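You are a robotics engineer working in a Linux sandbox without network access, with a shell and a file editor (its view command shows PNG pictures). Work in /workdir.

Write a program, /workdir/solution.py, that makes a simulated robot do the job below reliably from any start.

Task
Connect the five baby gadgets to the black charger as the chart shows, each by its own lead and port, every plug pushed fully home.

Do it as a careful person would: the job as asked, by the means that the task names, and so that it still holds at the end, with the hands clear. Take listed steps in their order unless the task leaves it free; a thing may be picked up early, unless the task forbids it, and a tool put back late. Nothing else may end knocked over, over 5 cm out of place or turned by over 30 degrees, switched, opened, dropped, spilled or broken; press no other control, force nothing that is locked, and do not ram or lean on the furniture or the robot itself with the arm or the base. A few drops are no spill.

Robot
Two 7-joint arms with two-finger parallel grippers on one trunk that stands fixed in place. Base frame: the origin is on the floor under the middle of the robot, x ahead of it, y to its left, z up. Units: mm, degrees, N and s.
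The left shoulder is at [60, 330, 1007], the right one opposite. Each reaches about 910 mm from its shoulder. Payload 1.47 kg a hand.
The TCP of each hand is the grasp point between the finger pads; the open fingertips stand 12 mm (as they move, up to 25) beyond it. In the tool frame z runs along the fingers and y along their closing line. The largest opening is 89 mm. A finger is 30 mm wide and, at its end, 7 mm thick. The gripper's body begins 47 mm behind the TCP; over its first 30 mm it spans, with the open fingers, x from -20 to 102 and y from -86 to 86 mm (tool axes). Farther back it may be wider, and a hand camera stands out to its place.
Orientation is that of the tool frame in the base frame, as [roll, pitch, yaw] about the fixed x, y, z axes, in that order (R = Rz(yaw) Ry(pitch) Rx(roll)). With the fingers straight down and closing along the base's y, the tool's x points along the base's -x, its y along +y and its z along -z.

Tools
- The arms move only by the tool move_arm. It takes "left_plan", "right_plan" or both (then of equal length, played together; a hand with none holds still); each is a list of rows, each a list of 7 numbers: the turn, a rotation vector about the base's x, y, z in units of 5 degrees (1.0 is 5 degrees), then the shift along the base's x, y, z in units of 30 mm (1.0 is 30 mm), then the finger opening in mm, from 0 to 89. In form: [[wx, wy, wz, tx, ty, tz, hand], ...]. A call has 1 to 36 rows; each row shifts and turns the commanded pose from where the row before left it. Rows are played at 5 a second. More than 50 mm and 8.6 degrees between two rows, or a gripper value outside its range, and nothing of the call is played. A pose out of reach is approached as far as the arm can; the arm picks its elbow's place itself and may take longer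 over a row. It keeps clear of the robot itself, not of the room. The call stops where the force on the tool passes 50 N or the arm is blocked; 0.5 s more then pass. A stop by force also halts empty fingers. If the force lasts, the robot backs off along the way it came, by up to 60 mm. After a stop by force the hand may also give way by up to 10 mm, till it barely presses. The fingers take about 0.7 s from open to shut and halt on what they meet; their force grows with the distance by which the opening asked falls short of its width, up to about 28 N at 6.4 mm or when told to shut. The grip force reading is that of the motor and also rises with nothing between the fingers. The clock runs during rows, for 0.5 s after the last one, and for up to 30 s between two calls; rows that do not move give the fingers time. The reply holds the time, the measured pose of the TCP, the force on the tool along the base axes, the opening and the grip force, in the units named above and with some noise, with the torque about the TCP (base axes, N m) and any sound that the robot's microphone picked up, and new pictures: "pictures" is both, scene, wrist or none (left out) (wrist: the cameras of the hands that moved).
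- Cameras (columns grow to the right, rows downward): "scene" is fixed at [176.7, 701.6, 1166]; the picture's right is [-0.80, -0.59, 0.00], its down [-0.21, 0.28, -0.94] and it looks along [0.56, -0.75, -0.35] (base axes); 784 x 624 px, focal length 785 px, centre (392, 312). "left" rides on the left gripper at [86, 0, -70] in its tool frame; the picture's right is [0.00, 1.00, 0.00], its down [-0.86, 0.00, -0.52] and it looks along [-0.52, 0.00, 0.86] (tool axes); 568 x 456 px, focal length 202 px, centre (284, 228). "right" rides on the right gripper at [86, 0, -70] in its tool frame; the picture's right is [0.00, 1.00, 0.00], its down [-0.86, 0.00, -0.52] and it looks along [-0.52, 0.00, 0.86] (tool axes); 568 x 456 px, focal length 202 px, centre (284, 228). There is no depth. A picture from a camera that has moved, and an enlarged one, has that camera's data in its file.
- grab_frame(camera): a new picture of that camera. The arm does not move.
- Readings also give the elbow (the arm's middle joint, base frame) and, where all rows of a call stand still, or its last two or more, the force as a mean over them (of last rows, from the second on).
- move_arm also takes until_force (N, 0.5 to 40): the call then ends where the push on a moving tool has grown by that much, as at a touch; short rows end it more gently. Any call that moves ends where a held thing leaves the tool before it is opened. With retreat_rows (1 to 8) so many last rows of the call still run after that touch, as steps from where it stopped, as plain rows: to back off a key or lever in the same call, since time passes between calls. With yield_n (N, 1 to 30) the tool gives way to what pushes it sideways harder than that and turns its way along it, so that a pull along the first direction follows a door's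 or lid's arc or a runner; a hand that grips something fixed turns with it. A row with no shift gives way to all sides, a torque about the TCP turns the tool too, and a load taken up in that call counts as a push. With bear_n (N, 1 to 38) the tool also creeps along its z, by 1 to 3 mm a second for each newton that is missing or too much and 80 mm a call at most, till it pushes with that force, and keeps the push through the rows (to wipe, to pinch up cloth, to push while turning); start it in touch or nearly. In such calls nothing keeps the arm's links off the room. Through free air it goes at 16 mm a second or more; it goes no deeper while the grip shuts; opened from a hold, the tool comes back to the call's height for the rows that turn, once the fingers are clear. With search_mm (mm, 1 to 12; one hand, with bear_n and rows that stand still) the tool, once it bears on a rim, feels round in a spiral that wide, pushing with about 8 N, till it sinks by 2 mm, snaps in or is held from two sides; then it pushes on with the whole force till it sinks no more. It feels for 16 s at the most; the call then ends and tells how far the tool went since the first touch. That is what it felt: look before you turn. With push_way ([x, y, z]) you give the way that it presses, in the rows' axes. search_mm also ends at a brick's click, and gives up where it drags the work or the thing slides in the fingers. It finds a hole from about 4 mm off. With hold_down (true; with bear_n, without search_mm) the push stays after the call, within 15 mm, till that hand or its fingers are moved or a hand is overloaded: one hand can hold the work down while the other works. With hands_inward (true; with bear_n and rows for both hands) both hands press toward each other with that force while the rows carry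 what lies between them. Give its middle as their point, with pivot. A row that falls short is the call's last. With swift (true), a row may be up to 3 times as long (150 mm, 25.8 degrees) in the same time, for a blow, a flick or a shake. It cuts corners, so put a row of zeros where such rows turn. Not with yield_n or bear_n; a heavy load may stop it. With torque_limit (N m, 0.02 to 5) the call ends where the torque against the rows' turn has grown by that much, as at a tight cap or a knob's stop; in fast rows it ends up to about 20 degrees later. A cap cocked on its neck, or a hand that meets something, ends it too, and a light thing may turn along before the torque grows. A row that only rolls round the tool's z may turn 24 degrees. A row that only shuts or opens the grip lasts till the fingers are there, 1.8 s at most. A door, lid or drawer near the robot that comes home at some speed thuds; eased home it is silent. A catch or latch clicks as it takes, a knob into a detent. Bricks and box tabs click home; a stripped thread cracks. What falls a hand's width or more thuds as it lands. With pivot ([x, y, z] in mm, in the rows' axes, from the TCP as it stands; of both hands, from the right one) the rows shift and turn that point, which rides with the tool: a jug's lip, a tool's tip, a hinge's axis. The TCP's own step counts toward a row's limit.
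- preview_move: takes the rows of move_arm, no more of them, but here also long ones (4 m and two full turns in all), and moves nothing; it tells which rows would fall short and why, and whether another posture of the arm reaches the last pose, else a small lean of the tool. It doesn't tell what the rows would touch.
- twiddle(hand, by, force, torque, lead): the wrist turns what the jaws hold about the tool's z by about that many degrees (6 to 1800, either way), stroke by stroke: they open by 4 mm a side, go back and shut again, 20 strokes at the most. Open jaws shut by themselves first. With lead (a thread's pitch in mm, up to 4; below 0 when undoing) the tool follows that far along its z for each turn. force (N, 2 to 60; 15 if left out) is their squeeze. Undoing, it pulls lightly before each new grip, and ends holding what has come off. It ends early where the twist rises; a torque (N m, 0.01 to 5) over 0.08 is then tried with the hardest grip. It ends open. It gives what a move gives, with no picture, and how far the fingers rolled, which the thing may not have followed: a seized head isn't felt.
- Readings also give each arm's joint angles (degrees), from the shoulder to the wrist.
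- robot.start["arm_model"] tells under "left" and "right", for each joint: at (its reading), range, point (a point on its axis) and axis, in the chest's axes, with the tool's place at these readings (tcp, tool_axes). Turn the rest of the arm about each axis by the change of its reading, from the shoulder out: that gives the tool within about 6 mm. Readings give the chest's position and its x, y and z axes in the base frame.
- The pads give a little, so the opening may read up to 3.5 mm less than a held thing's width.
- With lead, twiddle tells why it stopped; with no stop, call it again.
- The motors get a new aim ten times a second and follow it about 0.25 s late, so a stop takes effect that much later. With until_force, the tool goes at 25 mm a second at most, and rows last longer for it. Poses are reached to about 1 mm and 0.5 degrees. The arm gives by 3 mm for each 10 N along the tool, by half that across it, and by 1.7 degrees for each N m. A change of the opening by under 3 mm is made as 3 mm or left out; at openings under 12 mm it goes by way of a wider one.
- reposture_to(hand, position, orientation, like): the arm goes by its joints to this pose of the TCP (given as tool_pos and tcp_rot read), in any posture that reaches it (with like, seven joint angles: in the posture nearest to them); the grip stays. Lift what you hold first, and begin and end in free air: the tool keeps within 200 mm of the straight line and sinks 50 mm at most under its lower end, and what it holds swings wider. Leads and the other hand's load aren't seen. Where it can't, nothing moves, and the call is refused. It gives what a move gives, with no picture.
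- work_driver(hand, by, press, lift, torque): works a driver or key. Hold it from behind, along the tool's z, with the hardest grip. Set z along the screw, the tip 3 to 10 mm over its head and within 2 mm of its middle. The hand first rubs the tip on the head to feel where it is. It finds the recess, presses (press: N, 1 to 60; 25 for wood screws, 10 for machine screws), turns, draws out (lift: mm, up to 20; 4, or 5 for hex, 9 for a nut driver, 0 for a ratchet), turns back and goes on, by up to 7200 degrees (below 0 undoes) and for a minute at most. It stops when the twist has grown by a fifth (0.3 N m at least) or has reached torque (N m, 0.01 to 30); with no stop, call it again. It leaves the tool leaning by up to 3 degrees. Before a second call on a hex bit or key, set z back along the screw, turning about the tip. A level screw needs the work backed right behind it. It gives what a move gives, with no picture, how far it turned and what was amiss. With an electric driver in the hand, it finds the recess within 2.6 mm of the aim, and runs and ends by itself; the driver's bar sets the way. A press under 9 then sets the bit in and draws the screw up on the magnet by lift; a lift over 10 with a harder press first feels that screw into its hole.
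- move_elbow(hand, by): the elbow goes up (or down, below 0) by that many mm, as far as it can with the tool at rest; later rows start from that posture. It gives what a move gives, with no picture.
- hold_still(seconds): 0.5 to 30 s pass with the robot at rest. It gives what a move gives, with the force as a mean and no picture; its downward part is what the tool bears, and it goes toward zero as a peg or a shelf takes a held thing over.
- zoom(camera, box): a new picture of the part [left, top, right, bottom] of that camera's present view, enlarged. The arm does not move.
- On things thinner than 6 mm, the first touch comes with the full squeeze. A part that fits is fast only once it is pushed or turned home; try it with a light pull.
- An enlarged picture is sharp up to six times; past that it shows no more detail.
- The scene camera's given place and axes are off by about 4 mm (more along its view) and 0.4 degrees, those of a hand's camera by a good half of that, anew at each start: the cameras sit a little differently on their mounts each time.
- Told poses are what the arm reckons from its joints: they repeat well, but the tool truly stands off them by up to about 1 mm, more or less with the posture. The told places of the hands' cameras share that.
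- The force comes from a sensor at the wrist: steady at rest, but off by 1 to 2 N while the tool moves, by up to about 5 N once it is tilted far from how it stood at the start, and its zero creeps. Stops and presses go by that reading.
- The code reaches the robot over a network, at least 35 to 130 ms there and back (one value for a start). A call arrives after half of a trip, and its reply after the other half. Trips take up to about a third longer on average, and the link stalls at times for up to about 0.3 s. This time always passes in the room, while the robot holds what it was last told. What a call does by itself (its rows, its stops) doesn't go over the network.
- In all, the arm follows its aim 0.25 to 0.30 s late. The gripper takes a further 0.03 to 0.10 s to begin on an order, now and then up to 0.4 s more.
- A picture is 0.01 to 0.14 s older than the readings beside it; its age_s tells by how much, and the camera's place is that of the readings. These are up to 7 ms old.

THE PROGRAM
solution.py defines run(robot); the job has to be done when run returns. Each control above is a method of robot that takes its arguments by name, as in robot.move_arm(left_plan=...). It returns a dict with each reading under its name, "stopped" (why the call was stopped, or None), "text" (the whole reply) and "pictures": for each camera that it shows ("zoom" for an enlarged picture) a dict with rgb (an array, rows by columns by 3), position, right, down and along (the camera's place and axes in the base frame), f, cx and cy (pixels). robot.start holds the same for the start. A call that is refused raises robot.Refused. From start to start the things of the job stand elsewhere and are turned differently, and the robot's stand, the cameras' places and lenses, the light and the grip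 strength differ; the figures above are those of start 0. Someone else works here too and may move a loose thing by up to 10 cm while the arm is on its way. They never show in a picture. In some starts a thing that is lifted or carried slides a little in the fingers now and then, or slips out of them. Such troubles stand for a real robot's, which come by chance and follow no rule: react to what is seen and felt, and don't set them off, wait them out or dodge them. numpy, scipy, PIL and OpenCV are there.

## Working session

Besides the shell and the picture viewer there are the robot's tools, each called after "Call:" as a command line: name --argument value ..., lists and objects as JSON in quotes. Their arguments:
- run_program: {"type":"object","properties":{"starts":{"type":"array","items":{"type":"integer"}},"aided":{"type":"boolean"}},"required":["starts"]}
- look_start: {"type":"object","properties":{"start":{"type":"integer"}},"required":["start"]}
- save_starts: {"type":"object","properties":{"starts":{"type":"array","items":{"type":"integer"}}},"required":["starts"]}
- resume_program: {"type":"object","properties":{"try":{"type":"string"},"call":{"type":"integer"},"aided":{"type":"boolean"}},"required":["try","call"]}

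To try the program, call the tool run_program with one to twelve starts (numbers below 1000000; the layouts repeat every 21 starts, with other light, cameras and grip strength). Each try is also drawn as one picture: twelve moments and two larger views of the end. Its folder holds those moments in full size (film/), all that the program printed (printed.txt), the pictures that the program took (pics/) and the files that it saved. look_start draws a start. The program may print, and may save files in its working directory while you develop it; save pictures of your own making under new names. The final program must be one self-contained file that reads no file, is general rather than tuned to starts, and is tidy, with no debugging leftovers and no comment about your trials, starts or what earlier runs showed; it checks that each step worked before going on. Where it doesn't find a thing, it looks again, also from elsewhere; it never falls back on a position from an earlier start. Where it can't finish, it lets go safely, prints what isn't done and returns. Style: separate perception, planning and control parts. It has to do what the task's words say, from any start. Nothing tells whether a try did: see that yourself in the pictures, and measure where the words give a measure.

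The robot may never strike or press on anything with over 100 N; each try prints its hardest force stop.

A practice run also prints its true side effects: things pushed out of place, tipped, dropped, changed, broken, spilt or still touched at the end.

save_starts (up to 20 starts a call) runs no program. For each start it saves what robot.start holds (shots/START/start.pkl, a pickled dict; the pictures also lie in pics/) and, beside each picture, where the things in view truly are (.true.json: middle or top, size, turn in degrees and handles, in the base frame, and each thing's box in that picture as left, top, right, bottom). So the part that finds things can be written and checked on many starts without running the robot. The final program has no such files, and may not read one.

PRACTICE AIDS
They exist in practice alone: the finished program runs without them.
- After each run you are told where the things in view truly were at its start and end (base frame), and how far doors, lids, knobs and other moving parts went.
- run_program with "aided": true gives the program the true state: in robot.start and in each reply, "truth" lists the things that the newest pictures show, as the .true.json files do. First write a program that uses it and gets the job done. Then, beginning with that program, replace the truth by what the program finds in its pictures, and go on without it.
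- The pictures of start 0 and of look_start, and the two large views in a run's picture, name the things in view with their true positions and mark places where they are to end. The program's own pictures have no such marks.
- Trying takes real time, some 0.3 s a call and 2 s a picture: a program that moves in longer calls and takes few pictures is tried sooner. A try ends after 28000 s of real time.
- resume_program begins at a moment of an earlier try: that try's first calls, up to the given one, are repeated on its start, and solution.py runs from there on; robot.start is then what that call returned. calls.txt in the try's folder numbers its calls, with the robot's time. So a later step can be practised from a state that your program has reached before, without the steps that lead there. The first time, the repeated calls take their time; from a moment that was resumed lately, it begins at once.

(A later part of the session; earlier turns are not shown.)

```bash
cd /workdir && cat src/p1_perception.py
```

```text
# ---------------------------------------------------------------------------------------------
# Perception: pictures and outlines
# ---------------------------------------------------------------------------------------------

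# Hue, half width of the hue window, least saturation.
LEAD_COLOURS = {"yellow": (46, 12, 0.62), "red": (0, 13, 0.55), "green": (116, 30, 0.30),
                "blue": (220, 18, 0.33), "purple": (282, 32, 0.28)}
# Mixes of red, green and blue that are high on a lead of that colour and low on all around it.
COLOUR_CONTRAST = {"yellow": (0.1, 0.9, -1.0), "red": (1.0, -1.0, 0.0), "green": (-0.8, 1.0, -0.2),
                   "blue": (-0.8, -0.2, 1.0), "purple": (0.2, -1.0, 0.8)}


@dataclass
class View:
    """A picture with the frames of its camera and of the hand that carries it."""
    rgb: np.ndarray
    camera: np.ndarray
    hand: np.ndarray
    focal: float
    centre: np.ndarray

    @classmethod
    def from_picture(cls, picture, correction):
        told = np.eye(4)
        axes = np.column_stack([picture["right"], picture["down"], picture["along"]])
        told[:3, :3] = Rotation.from_matrix(axes).as_matrix()
        told[:3, 3] = picture["position"]
        hand = told @ np.linalg.inv(CAMERA_MOUNT)
        return cls(np.asarray(picture["rgb"]), hand @ correction @ CAMERA_MOUNT, hand,
                   float(picture["f"]), np.array([picture["cx"], picture["cy"]], float))

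    @property
    def eye(self):
        return self.camera[:3, 3]

    def from_hand(self):
        """The same view, in the hand's own frame."""
        return View(self.rgb, np.linalg.inv(self.hand) @ self.camera, np.eye(4), self.focal, self.centre)

    def depth(self, points):
        return (np.asarray(points, float) - self.eye) @ self.camera[:3, 2]

    def project(self, points):
        local = (np.asarray(points, float) - self.eye) @ self.camera[:3, :3]
        return self.centre + self.focal * local[..., :2] / np.maximum(local[..., 2:], 1.0)

    def shows(self, points, margin=2):
        pixels = self.project(points)
        return np.all((pixels > margin) & (pixels < PICTURE_SIZE - margin), axis=-1)

    def ray(self, pixels):
        slopes = (np.asarray(pixels, float) - self.centre) / self.focal
        return slopes @ self.camera[:3, :2].T + self.camera[:3, 2]

    def on_plane(self, pixels, axis, level):
        """Where the pixels' rays meet the plane on which the given coordinate equals level."""
        rays = self.ray(pixels)
        return self.eye + rays * ((level - self.eye[axis]) / rays[..., axis])[..., None]

    def smooth(self, sigma=0.9):
        return cv2.GaussianBlur(self.rgb.astype(np.float32), (0, 0), sigma)


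def sample(image, pixels):
    spots = (pixels - 0.5).astype(np.float32)
    return cv2.remap(image, spots[..., 0], spots[..., 1], cv2.INTER_LINEAR, borderMode=cv2.BORDER_REPLICATE)


def triangulate(sightings):
    """The point nearest to the rays of (view, pixel) pairs."""
    across = [np.eye(3) - np.outer(ray, ray) for ray in (unit(v.ray(pixel)) for v, pixel in sightings)]
    return np.linalg.solve(sum(across), sum(a @ v.eye for a, (v, _) in zip(across, sightings)))


def colour_masks(rgb, leniency=1.0):
    hue, saturation, value = cv2.split(cv2.cvtColor(rgb.astype(np.float32) / 255, cv2.COLOR_RGB2HSV))
    masks = {}
    for colour, (middle, window, least) in LEAD_COLOURS.items():
        masks[colour] = ((np.abs(unwrap(hue, middle) - middle) < window) & (saturation > least * leniency)
                         & (saturation * value > 0.2 * least * leniency))
    return masks


def colour_field(view, colour):
    """An image that steps down at the outline of a plug of that colour."""
    rgb = view.smooth(1.2)
    return rgb @ np.float32(COLOUR_CONTRAST[colour]) / (0.5 * rgb.max(axis=2) + 50)


def darkness_field(view):
    return -np.log(view.smooth(1.2).max(axis=2) + 40)


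def match_edges(view, image, points, tangents, outward, reach):
    """Looks across each model edge for the image's steepest step down, within reach (mm)."""
    pixels = view.project(points)
    along = unit(view.project(points + 0.1 * tangents) - pixels)
    normals = np.stack([-along[:, 1], along[:, 0]], axis=1)
    normals *= np.sign(np.sum((view.project(points + 0.1 * outward) - pixels) * normals, axis=1))[:, None]
    scale = view.focal / view.depth(points)
    offsets = np.linspace(-reach, reach, 81)[None, :] * scale[:, None]
    profiles = sample(image, pixels[:, None] + normals[:, None] * offsets[..., None])
    drop = -np.gradient(profiles, axis=1) / (offsets[:, 1:2] - offsets[:, :1])
    best = np.argmax(drop * (1 - 0.4 * np.linspace(-1, 1, 81) ** 2), axis=1)
    rows = np.arange(len(best))
    strength = drop[rows, best] * (view.shows(points, 4) & (best > 0) & (best < 80))
    weights = np.clip(strength / max(0.5 * np.percentile(strength, 80), 0.008) - 0.25, 0, 1)
    return pixels + normals * offsets[rows, best][:, None], normals / scale[:, None], weights


def fit_outline(edges_from, views, images, pose, spread, reaches, start=None):
    """Fits a rigid body's pose to its outline in the views, staying within about spread of pose.

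    edges_from(eye) gives the body's outline as seen from there, in the body's frame. Returns the
    pose and the share of the outline that the pictures bear out.
    """
    expected = np.asarray(pose, float)
    pose = expected if start is None else start
    for reach in reaches:
        body = frame(*pose)
        matches = []
        for view, image in zip(views, images):
            points, tangents, outward = edges_from(transform(np.linalg.inv(body), view.eye))
            matches.append((view, points, *match_edges(view, image, transform(body, points),
                                                       tangents @ body[:3, :3].T, outward @ body[:3, :3].T, reach)))

        def gaps(candidate):
            moved = frame(*candidate)
            return np.concatenate([np.sum((view.project(transform(moved, points)) - found) * normals, axis=1)
                                   for view, points, found, normals, _ in matches])

        weights = np.concatenate([match[-1] for match in matches])
        for _ in range(4):
            gap = gaps(pose)
            trust = weights / (1 + (gap / (0.2 * reach)) ** 2) / 0.4 ** 2
            slope = np.column_stack([(gaps(pose + step) - gap) / 0.01 for step in 0.01 * np.eye(6)])
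            prior = 1 / np.asarray(spread, float) ** 2
            pose = pose - np.linalg.solve(slope.T @ (slope * trust[:, None]) + np.diag(prior),
                                          slope.T @ (trust * gap) + prior * (pose - expected))
    return pose, float(np.mean(np.exp(-(gaps(pose) / 0.35) ** 2) * (weights > 0.2)))


def points_along(segments, count):
    """Spreads points over (start, end, outward) segments; gives them with tangents and outward ways."""
    start, end, outward = (np.repeat(np.array(part, float), count, axis=0) for part in zip(*segments))
    share = np.tile((np.arange(count) + 0.5) / count, len(segments))[:, None]
    return start + share * (end - start), unit(end - start), outward


def finger_outline(opening):
    """The edges that the two wide open fingers show to their own camera."""
    segments = []
    for side in (1, -1):
        pad, end = side * opening / 2, -10.4
        back = pad + side * FINGER_THICKNESS
        segments += [((-15, pad + 3 * side, end), (-15, pad + 6 * side, end), (0, 0, -1)),
                     ((-15, back, end + 7), (-15, back, end + 1), (0, side, 0)),
                     ((10, pad, end - 1), (-11, pad, end - 1), (0, -side, 0)),
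                     ((15.4, pad, end + 28), (15.4, pad, end + 7), (0, -side, 0))]
    return lambda eye: points_along(segments, 12)


def plug_outline(shape):
    """The outline of a plug's body, a box with rounded edges."""
    half = np.array([PLUG_LENGTH, shape.width, shape.height]) / 2 - PLUG_ROUNDING

    def edges_from(eye):
        segments = []
        for axis, run in enumerate(np.eye(3)):
            first, second = np.eye(3)[[(axis + 1) % 3, (axis + 2) % 3]]
            for a, b in ((first, second), (first, -second), (-first, second), (-first, -second)):
                middle = (a + b) * half
                for normal in unit(np.cross(run, middle - eye)) * np.array([[1], [-1]]):
                    if normal @ a >= 0 and normal @ b >= 0:
                        centre = middle + PLUG_ROUNDING * normal
                        segments.append((centre - run * half, centre + run * half, normal))
        return points_along(segments, 16)
    return edges_from


def held_outline(shape):
    """The front and rear edges of a gripped plug; its sides blur with their images in the pads."""
    def edges_from(eye):
        points, tangents, outward = plug_outline(shape)(eye)
        clear = (np.abs(tangents[:, 1]) > 0.9) & ((points[:, 0] > 0) | (np.abs(points[:, 1]) > SLEEVE_THICKNESS / 2))
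        return points[clear], tangents[clear], outward[clear]
    return edges_from


def socket_outline(kind):
    """The rim of a socket's opening, in a frame whose x runs into it."""
    wide, high = np.array(SOCKET_SIZE[kind]) / 2
    if kind == "round":
        turn = np.radians(np.arange(0, 361, 30))
        corners = np.column_stack([0 * turn, wide * np.cos(turn), high * np.sin(turn)])
    else:
        corners = np.array([(0, wide, high), (0, -wide, high), (0, -wide, -high), (0, wide, -high), (0, wide, high)])
    segments = [(a, b, unit(a + b)) for a, b in zip(corners, corners[1:])]
    return lambda eye: points_along(segments, 48 // len(segments))


def camera_correction(view, opening):
    """How a hand's camera sits off its told place, from the fingers in its picture; None if unclear."""
    view = view.from_hand()
    image = darkness_field(view)
    fits = [fit_outline(finger_outline(opening), [view], [image], np.zeros(6), (4, 3, 4, 0.2, 0.05, 0.2),
                        (3, 2, 1, 0.8), start=np.array([0, 0, height, 0, 0, 0.0])) for height in (-3, 0, 3)]
    pose, support = max(fits, key=lambda fit: fit[1])
    return np.linalg.inv(frame(*pose)) if support > 0.55 else None
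```

```bash
cd /workdir && cat src/p2_scene.py
```

```text
# ---------------------------------------------------------------------------------------------
# Perception: leads and plugs
# ---------------------------------------------------------------------------------------------

WOOD = np.float32([150, 126, 90])


@dataclass
class Sighting:
    """A plug as it lies on the table."""
    colour: str
    pose: np.ndarray
    breadth: float


class TableMap:
    """Where each lead lies, from above, at one cell a millimetre."""

    def __init__(self, views, table, low, high):
        self.table = table
        self.origin = np.array(low, float)
        xs, ys = np.meshgrid(np.arange(low[0], high[0]), np.arange(low[1], high[1]), indexing="ij")
        points = np.stack([xs, ys, np.full(xs.shape, table + 5.0)], axis=-1)
        distance = np.array([np.where(view.shows(points), view.depth(points) / view.focal
                                      * np.linalg.norm(points - view.eye, axis=-1), np.inf) for view in views])
        self.views, self.source = views, distance.argmin(axis=0)
        self.rgb = np.zeros((*xs.shape, 3), np.float32)
        for index, view in enumerate(views):
            part = (self.source == index) & np.isfinite(distance[index])
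            if part.any():
                blur = max(0.5, 0.4 * view.focal / (view.eye[2] - table))
                colours = sample(view.smooth(blur), view.project(points))[part]
                self.rgb[part] = colours * WOOD / np.median(colours, axis=0)
        self.masks = colour_masks(self.rgb)
        for colour, mask in self.masks.items():
            _, labels, stats, _ = cv2.connectedComponentsWithStats(mask.astype(np.uint8))
            self.masks[colour] = mask & (stats[:, cv2.CC_STAT_AREA] > 20)[labels]

    def points(self, colour):
        return np.argwhere(self.masks[colour]) + self.origin

    def cord_near(self, colour, point):
        """The middle and the yaw of the piece of bare cord next to a point; None if there is none."""
        points = self.points(colour)
        distances = np.linalg.norm(points - point, axis=1)
        if distances.min(initial=np.inf) > 15:
            return None
        piece = points[np.linalg.norm(points - points[distances.argmin()], axis=1) < 15]
        if len(piece) < 40:
            return None
        spread, axes = np.linalg.eigh(np.cov(piece.T))
        return (piece.mean(axis=0), np.degrees(np.arctan2(axes[1, 1], axes[0, 1]))) if spread[0] < 7 else None

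    def shadows(self, sighting, point):
        """Whether the sighting is where a thing held up at that point shows in the map."""
        return any(np.linalg.norm(view.on_plane(view.project(point), 2, self.table + 5)[:2] - sighting.pose[:2]) < 18
                   for view in self.views if view.shows(point))

    def shows(self, colour, point):
        """Whether any of the pictures has that colour at a point of the room."""
        return any(colour_masks(sample(view.smooth(1.5), view.project(point)[None, None]), 0.8)[colour].any()
                   for view in self.views if view.shows(point))

    def cover(self, mask, centre, yaw, along, across):
        """The share of a rectangle, given in axes at centre turned by yaw, that the mask covers."""
        u, v = np.meshgrid(np.arange(*along), np.arange(*across))
        cells = transform(frame(*centre, 0, yaw), np.stack([u, v, 0 * u], axis=-1))[..., :2] - self.origin
        return float(cv2.remap(mask.astype(np.float32), cells[..., 1].astype(np.float32),
                               cells[..., 0].astype(np.float32), cv2.INTER_LINEAR).mean())

    def plugs(self, colour):
        """Every plug of that colour: a stout patch with a cord at one end."""
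        mask = self.masks[colour]
        others = np.any([m for c, m in self.masks.items() if c != colour], axis=0)
        bridged = cv2.morphologyEx(mask.astype(np.uint8), cv2.MORPH_CLOSE, disc(15)) > 0
        solid = cv2.morphologyEx((mask | (bridged & others)).astype(np.uint8), cv2.MORPH_CLOSE, disc(3))
        for contour in cv2.findContours(solid, cv2.RETR_CCOMP, cv2.CHAIN_APPROX_SIMPLE)[0]:
            if cv2.contourArea(contour) < 450:
                cv2.drawContours(solid, [contour], -1, 1, -1)
        count, labels, stats, _ = cv2.connectedComponentsWithStats(cv2.morphologyEx(solid, cv2.MORPH_OPEN, disc(11)))
        found = []
        for label in range(1, count):
            if not 200 < stats[label, cv2.CC_STAT_AREA] < 1300:
                continue
            cells = np.argwhere(labels == label)
            spread, axes = np.linalg.eigh(np.cov(cells.T))
            centre = cells.mean(axis=0) + self.origin
            yaw = np.degrees(np.arctan2(axes[1, 1], axes[0, 1]))
            half = np.sqrt(3 * spread[1])
            if self.cover(solid, centre, yaw, (half + 4, half + 22), (-7, 8)) > \
                    self.cover(solid, centre, yaw, (-half - 22, -half - 4), (-7, 8)):
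                yaw += 180
            pose = np.array([*centre, self.table + PLUG_THICKNESS / 2, unwrap(yaw, 0), 0, 0])
            found.append(Sighting(colour, pose, np.sqrt(12 * spread[0])))
        return found


def table_height(left, right):
    """The level at which the leads in two pictures, taken side by side, fall on one another."""
    masks = [colour_masks(view.smooth(0.6)) for view in (left, right)]
    levels = np.arange(right.eye[2] - 520, right.eye[2] - 200)
    agreement = np.zeros(len(levels))
    for colour in LEAD_COLOURS:
        stout = [cv2.GaussianBlur(mask[colour].astype(np.float32), (0, 0), 2.0) ** 2 for mask in masks]
        rows, columns = np.nonzero(stout[0] > 0.1)
        pixels = np.column_stack([columns, rows])[None] + 0.5
        for index, level in enumerate(levels if len(rows) else ()):
            points = left.on_plane(pixels, 2, level)
            agreement[index] += np.sum(stout[0][rows, columns] * right.shows(points)
                                       * sample(stout[1], right.project(points)))
    return levels[agreement.argmax()] - PLUG_THICKNESS / 2 if agreement.max() > 20 else None


def fit_lying_plug(views, sighting):
    """The shape and exact pose of a plug near the sighting, and how well the pictures bear it out."""
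    images = [colour_field(view, sighting.colour) for view in views]
    x, y, z, yaw, _, _ = sighting.pose
    fits = []
    for shape in (Shape(size, on_side) for size in PLUG_WIDTH for on_side in (False, True)):
        resting = (x, y, z + (shape.height - PLUG_THICKNESS) / 2, yaw, 0, 0)
        fits.append((shape, *fit_outline(plug_outline(shape), views, images, resting,
                                         (8, 8, 1.5, 15, 3, 6), (5, 3, 2, 1.2, 0.8))))
    note("  fits", *[f"{u:.2f} {s.size[0]}{int(s.on_side)} {p.round(1).tolist()}" for s, p, u in sorted(fits, key=lambda fit: -fit[2])[:2]])  #DEV
    return max(fits, key=lambda fit: fit[2] - 0.05 * fit[0].on_side)


def fit_held_plug(view, colour, shape, expected, square):
    """A gripped plug's pose in the hand, and how well the picture bears it out."""
    return fit_outline(held_outline(shape), [view.from_hand()], [colour_field(view, colour)], expected,
                       (1, 0.05, 1, 0.1, 2, 1 if square else 6), (3, 1.5, 1, 0.7))


def lies_across(view, colour, shape, pose):
    """Whether another lead hides part of a plug, and so lies on top of it."""
    corners = np.array([(x, y, z) for x in (-0.4, 0.6) for y in (-0.35, 0.35) for z in (0, 0.4)])
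    corners = transform(frame(*pose), corners * (PLUG_LENGTH, shape.width, shape.height))
    inside = np.zeros(view.rgb.shape[:2], np.uint8)
    cv2.fillConvexPoly(inside, cv2.convexHull(view.project(corners).astype(np.int32)), 1)
    others = np.any([mask for c, mask in colour_masks(view.smooth(1.5)).items() if c != colour], axis=0)
    return others[inside > 0].sum() > 0.06 * inside.sum()


# ---------------------------------------------------------------------------------------------
# Perception: sockets, labels and the chart
# ---------------------------------------------------------------------------------------------

@dataclass(eq=False)
class Socket:
    position: np.ndarray
    kind: str
    label: np.ndarray = None


def dark_spots(view, table):
    """Small dark patches on a plain ground that would be the size of a socket at its height."""
    value = view.smooth(0.7).max(axis=2)
    scale = view.focal / (view.eye[2] - table) / 1.25
    ground = cv2.morphologyEx(value, cv2.MORPH_CLOSE, np.ones((int(11 * scale) | 1,) * 2, np.uint8))
    darkness = 1 - value / np.maximum(ground, 1)
    dark = ((darkness > 0.4) & (ground > 50)).astype(np.uint8)
    count, labels, stats, centres = cv2.connectedComponentsWithStats(dark)
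    spots = []
    for label in range(1, count):
        left, top, wide, high, area = stats[label]
        point = view.on_plane(centres[label] + 0.5, 2, table + SOCKET_HEIGHT)
        scale = view.focal / max(view.depth(point), 1)
        rim = int(2.5 * scale) + 2
        if min(left, top) < rim or left + wide + rim > value.shape[1] or top + high + rim > value.shape[0]:
            continue
        if not (4.5 < wide / scale < 17 and 1.2 < high / scale < 10 and area > 0.5 * wide * high):
            continue
        box = np.s_[top - rim:top + high + rim, left - rim:left + wide + rim]
        own = (labels[box] == label).astype(np.uint8)
        ring = cv2.dilate(own, disc(2 * rim)) > cv2.dilate(own, disc(rim))
        if np.mean(darkness[box][ring] > 0.3) < 0.04:
            spots.append((centres[label] + 0.5, point, wide / scale, high / scale))
    return spots


def find_sockets(views, table):
    """The sockets that two or more of the views agree on, from the robot's left to its right."""
    spots = [(view, *spot) for view in views for spot in dark_spots(view, table)]
    sockets = []
    while spots:
        near = [np.linalg.norm(spot[2] - spots[0][2]) < 10 for spot in spots]
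        group = [spot for spot, close in zip(spots, near) if close]
        spots = [spot for spot, close in zip(spots, near) if not close]
        if np.ptp([spot[0].eye[1] for spot in group]) < 50:
            continue
        position = triangulate([spot[:2] for spot in group])
        if abs(position[2] - table - SOCKET_HEIGHT) > 7:
            continue
        view, _, _, wide, high = min(group, key=lambda spot: abs(spot[0].eye[1] - position[1]))
        kind = "round" if wide < 1.65 * high else "port" if wide > 11.3 else "flat"
        sockets.append(Socket(position, kind, face_text(view, position)))
    return sorted(sockets, key=lambda socket: -socket.position[1])


def refine_socket(view, socket, yaw):
    """The socket's exact place on its gadget's face, or None if the picture doesn't show it there."""
    image = darkness_field(view)
    for aside in (0, 4, -4, 8, -8):
        expected = (*(socket.position + (0, aside, 0)), yaw, 0, 0)
        pose, support = fit_outline(socket_outline(socket.kind), [view], [image], expected,
                                    (0.05, 3, 2, 0.05, 0.05, 0.05), (2.5, 1.5, 0.8, 0.6))
        note("  socket", aside, pose[:3] - socket.position, support)  #DEV
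        if support > 0.55:
            return pose[:3]
    return None


def ink_of(picture):
    """How strongly each pixel belongs to dark writing."""
    grey = picture.max(axis=2)
    return 1 - grey / np.maximum(cv2.morphologyEx(grey, cv2.MORPH_CLOSE, np.ones((15, 15), np.uint8)), 1)


def cropped_word(ink):
    strokes = np.abs(np.diff(ink, axis=1)).sum(axis=1)
    rows = np.flatnonzero(strokes >= 0.45 * strokes.max())
    peaks = ink[rows[0]:rows[-1] + 1].max(axis=0)
    columns = np.flatnonzero(peaks >= 0.55 * np.percentile(peaks, 80))
    return ink[max(rows[0] - 4, 0):rows[-1] + 5, columns[0]:columns[-1] + 1]


def face_text(view, position):
    """The strip of a gadget's face that bears its name."""
    across, up = np.meshgrid(np.arange(48, -48, -0.3), np.arange(34, 9, -0.3))
    return ink_of(sample(view.smooth(0.5), view.project(position + np.stack([0 * up, across, up], axis=-1))))


def word_likeness(word, strip):
    """How well a word from the chart matches somewhere on a strip, at whatever size."""
    scores = [0.0]
    for width in np.arange(0.6, 0.92, 0.008) * strip.shape[1]:
        for stretch in (0.85, 1.0, 1.15):
            height = min(stretch * width * word.shape[0] / word.shape[1], strip.shape[0])
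            template = cv2.resize(word, (int(width), max(int(height), 1)))
            scores.append(cv2.matchTemplate(strip, template, cv2.TM_CCOEFF_NORMED).max())
    return max(scores)


def read_chart(view):
    """The chart's rows from the top: each lead's colour and its gadget's name. None if unclear."""
    rgb = view.smooth(0.6)
    value = rgb.max(axis=2)
    paper = (value - rgb.min(axis=2) < 0.33 * value) & (value > 0.55 * np.percentile(value, 90))
    bars = []
    for colour, mask in colour_masks(rgb, 0.85).items():
        count, labels, stats, _ = cv2.connectedComponentsWithStats(mask.astype(np.uint8))
        best = None
        for label in np.flatnonzero((stats[:, 2] > 50) & (stats[:, 2] > 4 * stats[:, 3])):
            own = (labels == label).astype(np.uint8)
            ring = cv2.dilate(own, disc(9)) > cv2.dilate(own, disc(5))
            if label and paper[ring].mean() > 0.55 and (best is None or stats[label, 4] > stats[best, 4]):
                best = label
        if best is None:
            return None
        pixels = np.argwhere(labels == best)[:, ::-1] + 0.5
        first, last = pixels[:, 0].min(), pixels[:, 0].max()
        ends = [(end, pixels[np.abs(pixels[:, 0] - end) < 0.08 * (last - first), 1].mean()) for end in (last, first)]
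        bars.append((colour, ends))
    # The hand cameras ride upside down, so the chart's top row is the picture's lowest.
    bars.sort(key=lambda bar: -bar[1][0][1])
    flat = np.float32([(end, 0.27 * row) for row in range(len(bars)) for end in (0, 1)])
    seen = np.float32([end for _, ends in bars for end in ends])
    homography, _ = cv2.findHomography(flat, seen)
    if homography is None or np.abs(cv2.perspectiveTransform(flat[None], homography) - seen).max() > 4:
        return None
    rows = []
    for row, (colour, _) in enumerate(bars):
        patch = np.stack(np.meshgrid(np.arange(1.03, 2.09, 0.004), 0.27 * row + np.arange(-0.15, 0.06, 0.004)), -1)
        rows.append((colour, cropped_word(ink_of(sample(rgb, cv2.perspectiveTransform(patch, homography))))))
    return rows
```

```bash
cd /workdir && cat x2.py; cat t_plan.py; cat dev.py; cat lg.sh; cat ev.py; cat show.py; ls runs; cat runs/013*/log.txt | head -80
```

```text
def _run(robot):
    job = Job(robot); restore(job); bench = job.bench
    arm = min(job.arms.values(), key=lambda a: a.read("grip_width"))
    arm.opening = 0.0
    conn = [c for c in job.connections if str(c) == "large blue plug"][0]
    socket = conn.socket; tip = 9.0
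    hold = Hold(arm, "blue", Shape("large"), np.array([5.8, 0.5, -20.6, -0.1, -6, -0.3]))
    view = arm.look_closely(0.6 * hold.plug[:3] + 0.4 * socket.position, 4.6)
    hold.measure(view); position = refine_socket(view, socket, bench.yaw)
    hand_at = lambda gap: hold.hand_for(plug_in_socket(position, bench.yaw, gap), 0)
    np.set_printoptions(precision=2)
    def go(*path, pace=SLOW, settle=0, tag=''):
        arm.press(*path, pace=pace, settle=settle)
        e = arm.measured(0) - path[-1]
        note(tag, e, arm.read("ft_force"), arm.read("joint angles") if tag.startswith('J') else '')
        return e
    p = hand_at(tip + 10)
    go(p, tag='J')
    for _ in range(3): go(p, tag='still')
    for _ in range(4): go(shifted(p, x=-8), p, tag='xcycle')
    for k in (1, 2, 3, 4, 3, 2, 1, 0): go(shifted(p, z=0.4 * k), tag=f'z{k}')
    for k in (1, 2, 3, 4, 3, 2, 1, 0): go(shifted(p, y=0.4 * k), tag=f'y{k}')
    for _ in range(2):
        go(*[shifted(p, x=-a, y=a, z=a) for a in (3, -2.2, 1.5, -1, 0.5, 0)], tag='degauss')
    for _ in range(3): go(shifted(p, x=-6, y=-4, z=4), p, tag='diag')
    for k in (0.4, 0.8, 0.4, 0): go(shifted(p, x=-6, y=-4, z=4 + k), shifted(p, z=k), tag=f'diag z{k}')
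    e = go(shifted(p, x=-5), *np.linspace(shifted(p, x=-5), shifted(p, x=8), 8), tag='line')
    q = shifted(p, x=8) - e * (0, 1, 1, 0, 0, 0)
    for k in range(1, 12):
        arm.press(shifted(q, x=1.5 * k), pace=SLOW, settle=2)
        note('in', k, (arm.measured(0) - hand_at(tip)), arm.read("ft_force"), arm.read("ft_torque"), 'snap' in arm.reply['text'])
        if k in (1, 3, 6, 11): dump('in', view=arm.look(position, 6))
        if arm.read("ft_force")[0] < -28: break
exec(open('dev.py').read())
import ast
def note(*a): print('  ',*a)
def load(run,i):
    f=sorted(glob.glob(f'runs/{run}*/d*_survey.pkl'))[i]; raw=L(f)
    views=_un(raw['views']); b=_un(raw['bench']); conn=raw['connections']
    sock=lambda d:[s for s in b.sockets if np.allclose(s.position,d['position'])][0]
    leads=[Lead(conn[k]['colour'],tuple(Connection(c['colour'],c['size'],sock(c['socket']),c['home']) for c in conn[k:k+2])) for k in range(0,10,2)]
    face=b.face(b.middle); m=TableMap(views,b.table,(face-260,b.middle-560),(face-4,b.middle+560))
    places={}
    for l in leads:
        l.length=dict(yellow=294,blue=425,green=423,red=295,purple=444)[l.colour]
        ss=sorted([s for s in m.plugs(l.colour) if not any(e.home and m.shadows(s,e.seat) for e in l.ends)],key=lambda s:-s.breadth)
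        for e,s in zip([e for e in l.ends if not e.home],ss): places[e]=s.pose[:2]
    return leads,places,m,b
if __name__=='__main__':
  for run,i in [('012_start0',0),('012_start4',0),('012_start5',0),('012_start12',0),('012_start13',0),('012_start19',0),('012_start4',1),('012_start4',12),('012_start4',19),('012_start4',21)]:
    print(run,i); a=load(run,i); t=time.time(); act=Forecast(*a).next_action(); print('   ->',act if isinstance(act,Connection) else (str(act.lead),act.grip,act.shift),round(time.time()-t,1))
from util import L,glob,bgr,mont
import json,time,pickle
import sys
for _f in sorted(glob.glob('src/p[0-9]*.py')): exec(compile(open(_f).read(),_f,'exec'))
np.set_printoptions(suppress=True,linewidth=170,precision=2)
def truth(s):
    T={}
    for f in glob.glob(f'shots/{s%21}/pics/*.true.json'):
        for t in json.load(open(f))['things']: T[t['name']]=t
    return T
PAL=dict(red=(0,0,255),yellow=(0,255,255),green=(0,255,0),blue=(255,80,0),purple=(255,0,255))
def drawmap(m,k=1):
    a=np.ascontiguousarray(m.rgb[...,::-1].astype(np.uint8)); b=np.zeros_like(a)
    for c in PAL: b[m.masks[c]]=PAL[c]
    b=cv2.resize(b,None,fx=k,fy=k,interpolation=0); a=cv2.resize(a,None,fx=k,fy=k)
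    for c in PAL:
        for s in m.plugs(c):
            u=(s.pose[:2]-m.origin)[::-1]*k; d=np.array([np.sin(np.radians(s.pose[3])),np.cos(np.radians(s.pose[3]))])*25*k
            cv2.arrowedLine(b,tuple(u.astype(int)),tuple((u+d).astype(int)),(255,255,255),1)
    return a[::-1,::-1].copy(),b[::-1,::-1].copy()
def note(*a): pass
def dump(*a,**k): pass
def _un(o):
    if isinstance(o,list): return [_un(x) for x in o]
    if isinstance(o,dict):
        d={k:_un(v) for k,v in o.items() if k!='_c'}
        if o.get('_c')=='View': d['rgb']=cv2.imdecode(d['rgb'],1)
        if '_c' in o:
            x=object.__new__(globals()[o['_c']]); vars(x).update(d); return x
        return d
    return o
def D(run,n=None):
    if n is not None: run=glob.glob(f'runs/{run}*/d{n:03d}_*.pkl')[0]
    return _un(L(run))
def up(v,gamma=1):
    im=v.rgb[::-1,::-1,::-1].copy()
    return im if gamma==1 else (255*(im/255.)**gamma).astype(np.uint8)
def overlay(v,edges,pose,col=(255,255,255),im=None):
    im=up(v,0.75) if im is None else im
    B=frame(*pose); P=edges(transform(np.linalg.inv(B),v.eye))[0]
    for u in PICTURE_SIZE-v.project(transform(B,P))-0.5: cv2.circle(im,tuple(np.round(u*16).astype(int)),14,col,-1,cv2.LINE_AA,4)
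    return im
#!/bin/bash
# usage: lg.sh run from_call to_call [extra grep -v]
awk -v a=$2 -v b=$3 '{n=substr($1,2)+0} n>=a && n<=b' runs/$1/log.txt | grep -v "dump\|checkpoint\|@ before${4:+\\|$4}" | sed -E 's/np.float64\(([0-9.-]{1,5})[0-9]*\)/\1/g; s/array//g; s/ +/ /g; s/stopped in row [0-9]+ \((left|right) hand\): //; s/the force on the tool changed by as much as.*/UF/; s/Grasp\(pose=//; s/landing_opening/lo/; s/\[ /[/g' | cut -c1-230
import re,sys,glob
short={'the fingers came down on something':'ONTOP','the fingers were held up beside it':'HELDUP','another lead lies on it':'COVERED','it has shifted in the fingers':'SHIFTED','it did not go into its socket':'NOTIN','neither arm reaches':'REACH','the fingers are not closed on the plug alone':'WIDTH','its lead caught on something':'CAUGHT','it slipped out of the fingers':'SLIP','it is no longer where it was':'GONE','its socket is not where it was':'SOCKET'}
for run in sorted(glob.glob(f'runs/{sys.argv[1]}*')):
    out=[];t=0
    for l in open(run+'/log.txt'):
        m=re.match(r'\[(\d+) (\d+)s\] (.*)',l)
        if not m: out.append('TB'); break
        n,t,x=m.groups()
        if x.startswith('pick '):
            w=x.split(); out.append(f"| {n}:{w[1][0].upper()}{w[2][0]}{'m' if 'MOVE' in x else ''}")
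        elif x.startswith('PRINT'):
            y=x.split(': ',1)[-1]; out.append(short.get(y,'SHORT' if 'did not get' in y else y[:30]))
        elif x.strip().startswith('push') and ' True ' in x: out.append('ok')
        elif x.strip().startswith('drag '): out.append('drag')
        elif x.strip().startswith('carry stopped'): out.append('c!')
        elif x.strip().startswith('regrip'): out.append('rg')
        elif x.startswith('DONE'): out.append(x)
    print(run[5:],t+'s',*out)
exec(open('dev.py').read())
def surveys(run,cols=2,out='v/a.png',k=0.85,pick=None):
    ims=[];lb=[]
    for i,f in enumerate(sorted(glob.glob(f'runs/{run}*/d*_survey.pkl'))):
        if pick is not None and i not in pick: continue
        d=D(f); b=d['bench']; face=b.face(b.middle)
        m=TableMap(d['views'],b.table,(face-260,b.middle-480),(face+25,b.middle+480))
        ims.append(np.clip(m.rgb[::-1,::-1,::-1],0,255).astype(np.uint8)); lb.append(f.split('/')[-1][:4])
    mont(ims,cols,out,k,lb)
if __name__=='__main__':
    surveys(sys.argv[1],pick=eval(sys.argv[2]) if len(sys.argv)>2 else None)
003_start0
004_start0
005_start0
006_start0
007_start0
008_start0
009_start13
009_start14
009_start18
009_start2
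009_start4
009_start5
009_start7
009_start8
010_start0
010_start4
011_start0
012_start0
012_start12
012_start13
012_start19
012_start4
012_start5
013_start13
[1 0s]   held 18.0 was [  5.8   0.5 -20.6  -0.1  -6.   -0.3] is [  5.6  -0.4 -20.5   0.2  -6.1  -0.1] 0.57
[1 0s]     dump 1 held
[1 0s]   socket 0 [-0.  -0.9  0.2] 0.98
[2 167s] J [ 0.67  0.87 -0.47  0.04  0.13  0.06] [ 0.   0.7 -0.6] [  13.5   66.9   45.9   55.9  -49.2   68.  -125.6]
[3 168s] still [ 0.67  0.77 -0.17  0.04  0.23  0.06] [ 0.   0.6 -0.6] 
[4 169s] still [ 0.67  0.77 -0.27  0.04  0.23  0.06] [ 0.   0.6 -0.6] 
[5 170s] still [ 0.67  0.77 -0.27  0.04  0.23  0.06] [ 0.   0.6 -0.7] 
[6 171s] xcycle [ 1.07  0.77 -0.27 -0.06  0.13  0.06] [-0.3  0.3 -0.4] 
[7 172s] xcycle [ 0.47  0.57 -0.27 -0.05  0.23  0.16] [-0.3  0.2  0. ] 
[8 174s] xcycle [ 0.67  0.57 -0.67 -0.06  0.23  0.06] [-0.5  0.4  0.1] 
[9 176s] xcycle [ 0.87  1.07 -0.37  0.04  0.13  0.06] [-0.2  0.1  0.1] 
[10 176s] z1 [0.77 0.77 0.43 0.04 0.23 0.06] [-0.1  0.5 -0.4] 
[11 177s] z2 [ 0.77  0.77 -0.17  0.04  0.23  0.06] [-0.2  0.5 -0.3] 
[12 178s] z3 [0.67 0.77 0.53 0.04 0.23 0.06] [-0.2  0.4 -0.3] 
[13 179s] z4 [0.67 0.77 0.03 0.04 0.23 0.06] [-0.2  0.4 -0.3] 
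[14 180s] z3 [0.67 0.77 0.43 0.04 0.23 0.06] [-0.2  0.5 -0.3] 
[15 181s] z2 [ 0.77  0.57 -0.27  0.04  0.23  0.06] [-0.4  0.4 -0.3] 
[16 182s] z1 [0.77 0.67 0.23 0.04 0.23 0.06] [-0.3  0.4 -0.3] 
[17 182s] z0 [0.77 0.67 0.63 0.04 0.23 0.06] [-0.3  0.4 -0.3] 
[18 183s] y1 [0.77 0.27 0.63 0.04 0.23 0.06] [-0.4  0.3 -0.3] 
[19 184s] y2 [0.47 1.37 0.43 0.04 0.23 0.06] [-0.3  0.5 -0.4] 
[20 185s] y3 [0.67 0.67 0.43 0.04 0.23 0.06] [-0.3  0.5 -0.4] 
[21 186s] y4 [0.67 0.27 0.43 0.04 0.23 0.06] [-0.3  0.4 -0.4] 
[22 187s] y3 [0.67 0.77 0.43 0.04 0.23 0.06] [-0.3  0.5 -0.4] 
[23 188s] y2 [0.67 1.07 0.43 0.04 0.23 0.06] [-0.3  0.4 -0.3] 
[24 188s] y1 [0.87 0.07 0.73 0.05 0.23 0.16] [-0.4  0.5 -0.2] 
[25 189s] y0 [0.77 0.67 0.63 0.04 0.23 0.06] [-0.4  0.6 -0.4] 
[26 192s] degauss [0.57 0.97 0.43 0.04 0.23 0.06] [0.1 0.5 0.1] 
[27 194s] degauss [0.47 0.97 0.63 0.04 0.23 0.06] [0.  0.3 0. ] 
[28 196s] diag [0.27 0.47 0.33 0.04 0.23 0.06] [-0.3  0.2 -0.3] 
[29 197s] diag [0.37 0.27 0.63 0.04 0.23 0.06] [ 0.   0.2 -0.1] 
[30 198s] diag [0.87 0.77 0.33 0.04 0.13 0.06] [-0.3  0.4  0.1] 
[31 200s] diag z0.4 [ 0.37  0.37 -0.17  0.04  0.13  0.06] [-0.1  0.9 -0.4] 
[32 202s] diag z0.8 [0.37 1.07 0.33 0.05 0.23 0.16] [ 0.4  0.1 -0.5] 
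[33 203s] diag z0.4 [0.37 0.57 0.43 0.05 0.13 0.16] [-0.4  0.2  0. ] 
[34 204s] diag z0 [0.37 0.77 0.63 0.05 0.23 0.16] [-0.2  1.   0.3] 
[35 207s] line [0.17 0.97 0.83 0.04 0.13 0.06] [-1.3 -0.2  0.7] 
[36 208s] in 1 [-0.73  1.1   0.73  0.05  0.13  0.16] [-2.7  0.3  1.6] [-0.06  0.05  0.  ] False
[37 208s]     dump 2 in
[38 210s] in 2 [-0.13  1.2   1.03  0.04  0.03  0.06] [-5.8 -0.9  1.8] [-0.08  0.04 -0.02] False
[39 211s] in 3 [ 0.37  1.    1.13  0.14 -0.07  0.06] [-7.9 -1.5  2.7] [-0.12  0.06 -0.04] False
[40 211s]     dump 3 in
[41 213s] in 4 [ 1.77  1.    1.13  0.04 -0.07  0.06] [-10.4  -2.3   4.9] [-0.12  0.04 -0.07] False
[42 214s] in 5 [ 2.27  1.    1.13  0.03 -0.17 -0.04] [-11.8  -3.2   5.6] [-0.13  0.06 -0.09] False
[43 215s] in 6 [ 3.97  1.1   1.03  0.03 -0.07 -0.04] [-9.7 -2.1  4.9] [-0.16  0.06 -0.07] False
[44 215s]     dump 4 in
[45 217s] in 7 [ 5.87  1.1   1.03  0.04 -0.07  0.06] [-9.6 -2.   5. ] [-0.15  0.07 -0.07] True
[46 218s] in 8 [ 6.57  1.    1.13  0.13 -0.17 -0.04] [-11.9  -3.1   5.5] [-0.15  0.12 -0.06] False
[47 219s] in 9 [ 6.67  1.    1.23  0.22 -0.47 -0.14] [-16.3  -4.8   7.2] [-0.15  0.19 -0.06] False
[48 220s] in 10 [ 6.77  1.1   1.33  0.21 -0.57 -0.24] [-19.2  -7.4   8.1] [-0.15  0.24 -0.06] False
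[49 222s] in 11 [ 6.87  1.1   1.43  0.2  -0.77 -0.34] [-22.6  -9.1   9.3] [-0.2   0.31 -0.08] False
[50 222s]     dump 5 in
```

View /workdir/start0/pics/000_scene.png

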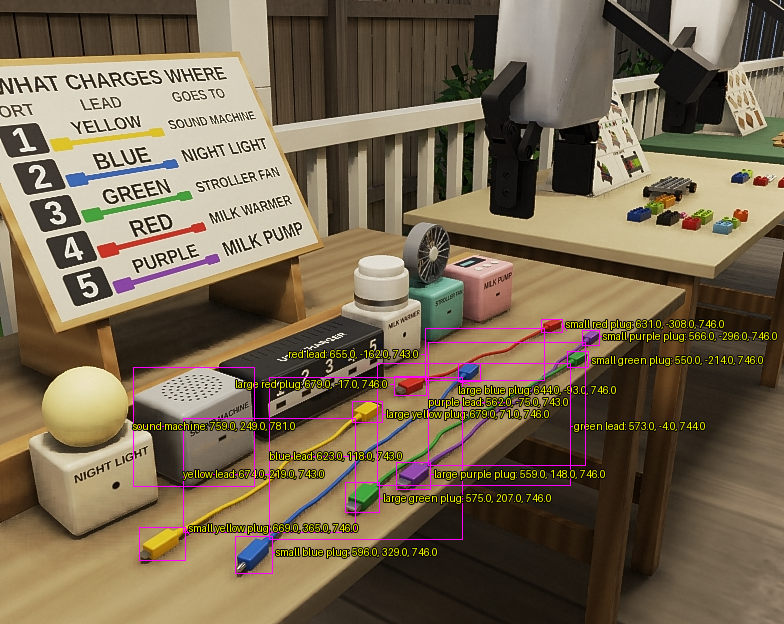

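```bash
cd /workdir && python show.py 012_start4 "[0,1,12,19]" && ./lg.sh 012_start4 0 140 | head -120
```

```text
[1 2s] reposture left [2. 23.8 12.5 83.6 -0.1 92.5 -165.7] 1.6
[2 4s] reposture right [2.3 23.9 12.2 83.6 0. 92.4 -165.7] 3.5
[4 4s] correction left [1.1 -1.5 3.5 0.1 -0. -0.1]
[5 4s] correction right [-2.3 3. -0.6 0.1 -0. -0.1]
[7 4s] table 742.65
[16 11s] sockets ('r', [679.0, 310.4, 776.8]) ('f', [687.4, 201.3, 776.7]) ('p', [681.2, 104.3, 776.8]) ('p', [679.0, 66.2, 776.5]) ('p', [676.5, 28.5, 776.6]) ('p', [674.6, -9.5, 776.9]) ('p', [672.9, -47.2, 776.6]) ('r', [674.1,
[19 19s] seat [676.5 28.5 776.6] True [665. 24.1 788.3 0. 24.3 0. ] [-2. 0.9 1.1]
[22 25s] seat [687.4 201.3 776.7] True [664.7 200.9 788.7 -0.1 24.4 -0. ] [-1.3 -0.7 -0.3]
[25 31s] seat [679. 310.4 776.8] True [664.8 310.6 789.8 -0.1 25.2 0.4] [-3.7 0.8 2.1]
[29 39s] seat [674.1 -141.6 777.3] True [665.4 -141.1 790.2 0.1 24.5 -0.5] [-6. -0.2 2.4]
[32 44s] seat [689.5 -243.2 777. ] True [665.1 -243. 788.1 -0. 25. 0.2] [-4.2 0.4 1.5]
[35 51s] seat [676. -352.4 776.9] True [665.5 -352.4 789.8 0. 25.1 0.1] [-3.4 0.4 1. ]
[46 60s] sockets ('r', [689.4, 310.8, 776.7]) ('f', [689.2, 201.2, 776.5]) ('f', [609.3, 191.4, 770.6]) ('p', [689.0, 99.9, 777.1]) ('p', [688.7, 62.1, 777.3]) ('p', [688.6, 24.1, 777.3]) ('p', [688.1, -13.8, 777.9]) ('p', [688.8,
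[55 67s] sockets ('r', [688.2, 310.4, 777.2]) ('f', [688.4, 201.4, 776.8]) ('p', [689.4, 100.2, 776.6]) ('p', [689.4, 62.1, 776.5]) ('p', [689.3, 24.1, 776.5]) ('p', [689.2, -13.7, 777.6]) ('p', [689.1, -51.5, 777.7]) ('r', [690.3
[58 71s] likeness [1 0 3 2 4] [50. 90. 95. 92. 95.]
[63 76s] survey ly[644, 27, -86]19 sy[626, 317, 92]16 lr[644, -42, 84]18 sr[632, -338, -92]15 lg[527, 173, 92]18 sg[554, -251, -87]14 lb[598, -237, -91]17 sb[618, 186, 87]14 lp[525, 18, 91]18 sp[542, -425, -89]14
[63 76s] order sr:0.0 ly:0.6 lg:0.0 lb:0.1 lr:0.5 sg:0.5 sp:0.0 sy:0.1 sb:1.5 lp:0.1
[64 76s] pick small red plug right 0 (-15, 15) 
[66 81s] fits 0.85 s0 [630.7, -340.0, 745.2, -91.5, -0.2, 2.6] 0.67 s1 [630.5, -337.9, 747.3, -93.8, -0.4, -5.5]
[68 82s] fits 0.78 s0 [630.4, -340.0, 745.1, -91.8, 0.0, 0.4] 0.57 s1 [630.4, -339.3, 745.4, -96.1, -4.5, -3.7]
[71 87s] touch True 0.34 [-0.5 0.2 0.3] ([627.3, -329.6, 769.7, -91.8, 12. , 8. ]), opening=26.83, sweep=0, lo=26.83, cost=4.0)
[74 89s] held 14.4 was [3.6 0. -27.1 1.7 -11.9 -7.2] is [4.2 -0.2 -26.7 1. -11.7 -5.4] 0.67
[80 105s] held 14.4 was [4.2 -0.2 -26.7 1. -11.7 -5.4] is [4.3 -0.4 -26.7 0.2 -11.9 -4.2] 0.61
[80 105s] socket 0 [-0. -0.2 -0.3] 0.89
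[81 108s] rehearse [-0.2 0.4 0.6 0.5 0.1 -0.4]
[82 111s] rehearse [-0.7 0.3 -0.9 -0.1 -0. 0.3]
[83 114s] rehearse [-0.1 0.2 0.5 -0.1 -0.3 -0.1]
[84 117s] peck 0.0 0.0 [1.8 0.5 -0.4 0.1 0.1 -0. ] [-4.3 0.1 1. ]
[85 120s] push 18 False [-3.4 0.2 -0.4 0. -0.1 -0.2] [-1.6 -0.1 -1.1] 14.4 the force on the tool change
[86 123s] push 26 True [0.3 0.1 -0.8 -0. -0.1 0.1] [-3.3 0.2 -0.8] 14.4 the force on the tool change
[94 129s] survey ly[644, 25, -82]20 sy[627, 317, 93]16 lr[663, -5, 18]23 lg[527, 172, 95]18 sg[554, -250, -86]14 lb[598, -237, -92]17 sb[619, 186, 87]15 lp[525, 18, 93]18 sp[542, -426, -88]14
[94 129s] order ly:2.0 lb:0.1 lr:1.0 lg:0.1 sg:0.5 sp:0.0 sy:0.0 sb:1.5 lp:0.1
[96 132s] pick large yellow plug right 0 (-75, 105) 
[98 135s] fits 0.88 l0 [644.9, 21.8, 745.7, -86.4, -0.7, -0.2] 0.56 s0 [644.4, 23.1, 747.5, -98.0, -0.2, -4.3]
[100 137s] fits 0.81 l0 [644.5, 22.1, 745.9, -85.9, -1.0, -0.6] 0.52 s0 [644.3, 23.0, 746.8, -96.7, -1.4, -4.8]
[103 142s] touch False -3.31 [-0.6 0.9 1. ] ([639.1, 28.9, 768.9, -85.9, 4. , 12. ]), opening=24.24, sweep=76, lo=0.0, cost=10.42)
[106 146s] sweep True [3.5 -58.3 0.3 0.3 0.1 -0. ] [-0.4 0.6 0.4]
[106 146s] PRINT large yellow plug: the fingers were held up beside it
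[112 152s] survey ly[643, 29, -83]20 sy[627, 321, 93]16 lr[662, -1, 16]23 lg[527, 172, 93]18 sg[554, -250, -86]14 lb[599, -237, -93]18 sb[619, 185, 86]14 lp[525, 16, 92]18 sp[543, -425, -90]14
[112 152s] order lr:1.5 ly:1.8 lg:0.0 lb:0.1 sg:0.5 sp:0.0 sy:0.1 sb:1.5 lp:0.1
[114 154s] pick large red plug right 0 (-90, 30) 
[116 157s] fits 0.90 l0 [664.4, -0.1, 746.3, 17.1, -0.2, 3.2] 0.57 s1 [663.6, -0.4, 747.2, 32.4, -2.0, 6.2]
[118 159s] fits 0.77 l0 [664.5, -0.2, 745.4, 17.0, -1.7, 0.6] 0.50 s0 [664.1, -0.3, 745.8, 28.2, -0.8, 4.8]
[121 163s] touch True 11.56 [-0.1 -0.2 0.4] ([657.2, -0.8, 766.7, 17. , 4. , -4. ]), opening=23.41, sweep=0, lo=23.41, cost=8.785)
[121 163s] PRINT large red plug: the fingers came down on something
[127 168s] survey ly[643, 30, -83]20 sy[627, 321, 90]16 lr[662, -1, 20]24 lg[527, 172, 96]18 sg[554, -250, -87]14 lb[599, -237, -93]18 sb[619, 185, 86]15 lp[526, 17, 91]18 sp[543, -425, -88]14
[127 168s] order ly:2.4 lr:1.1 lg:0.0 lb:0.1 sg:0.5 sp:0.0 sy:0.1 sb:1.5 lp:0.1
[129 170s] pick large yellow plug right 0 (-75, 45) 
[131 174s] fits 0.85 l0 [643.0, 26.4, 745.7, -85.9, -0.6, -0.0] 0.58 s1 [642.1, 28.5, 748.5, -102.9, -0.8, -3.6]
[133 176s] fits 0.87 l0 [643.0, 26.4, 745.4, -86.2, -0.7, -0.5] 0.52 s0 [642.8, 27.3, 746.5, -97.0, -1.3, -4.2]
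[136 181s] touch False -4.14 [0.1 0.3 0.3] ([637.3, 33.2, 769.6, -86.2, 4. , 12. ]), opening=31.24, sweep=62, lo=0.0, cost=12.74)
[139 185s] sweep True [3.3 -61.2 -0.2 0.3 0.1 -0. ] [-0.5 -0.2 0.4]
[139 185s] PRINT large yellow plug: the fingers were held up beside it
```

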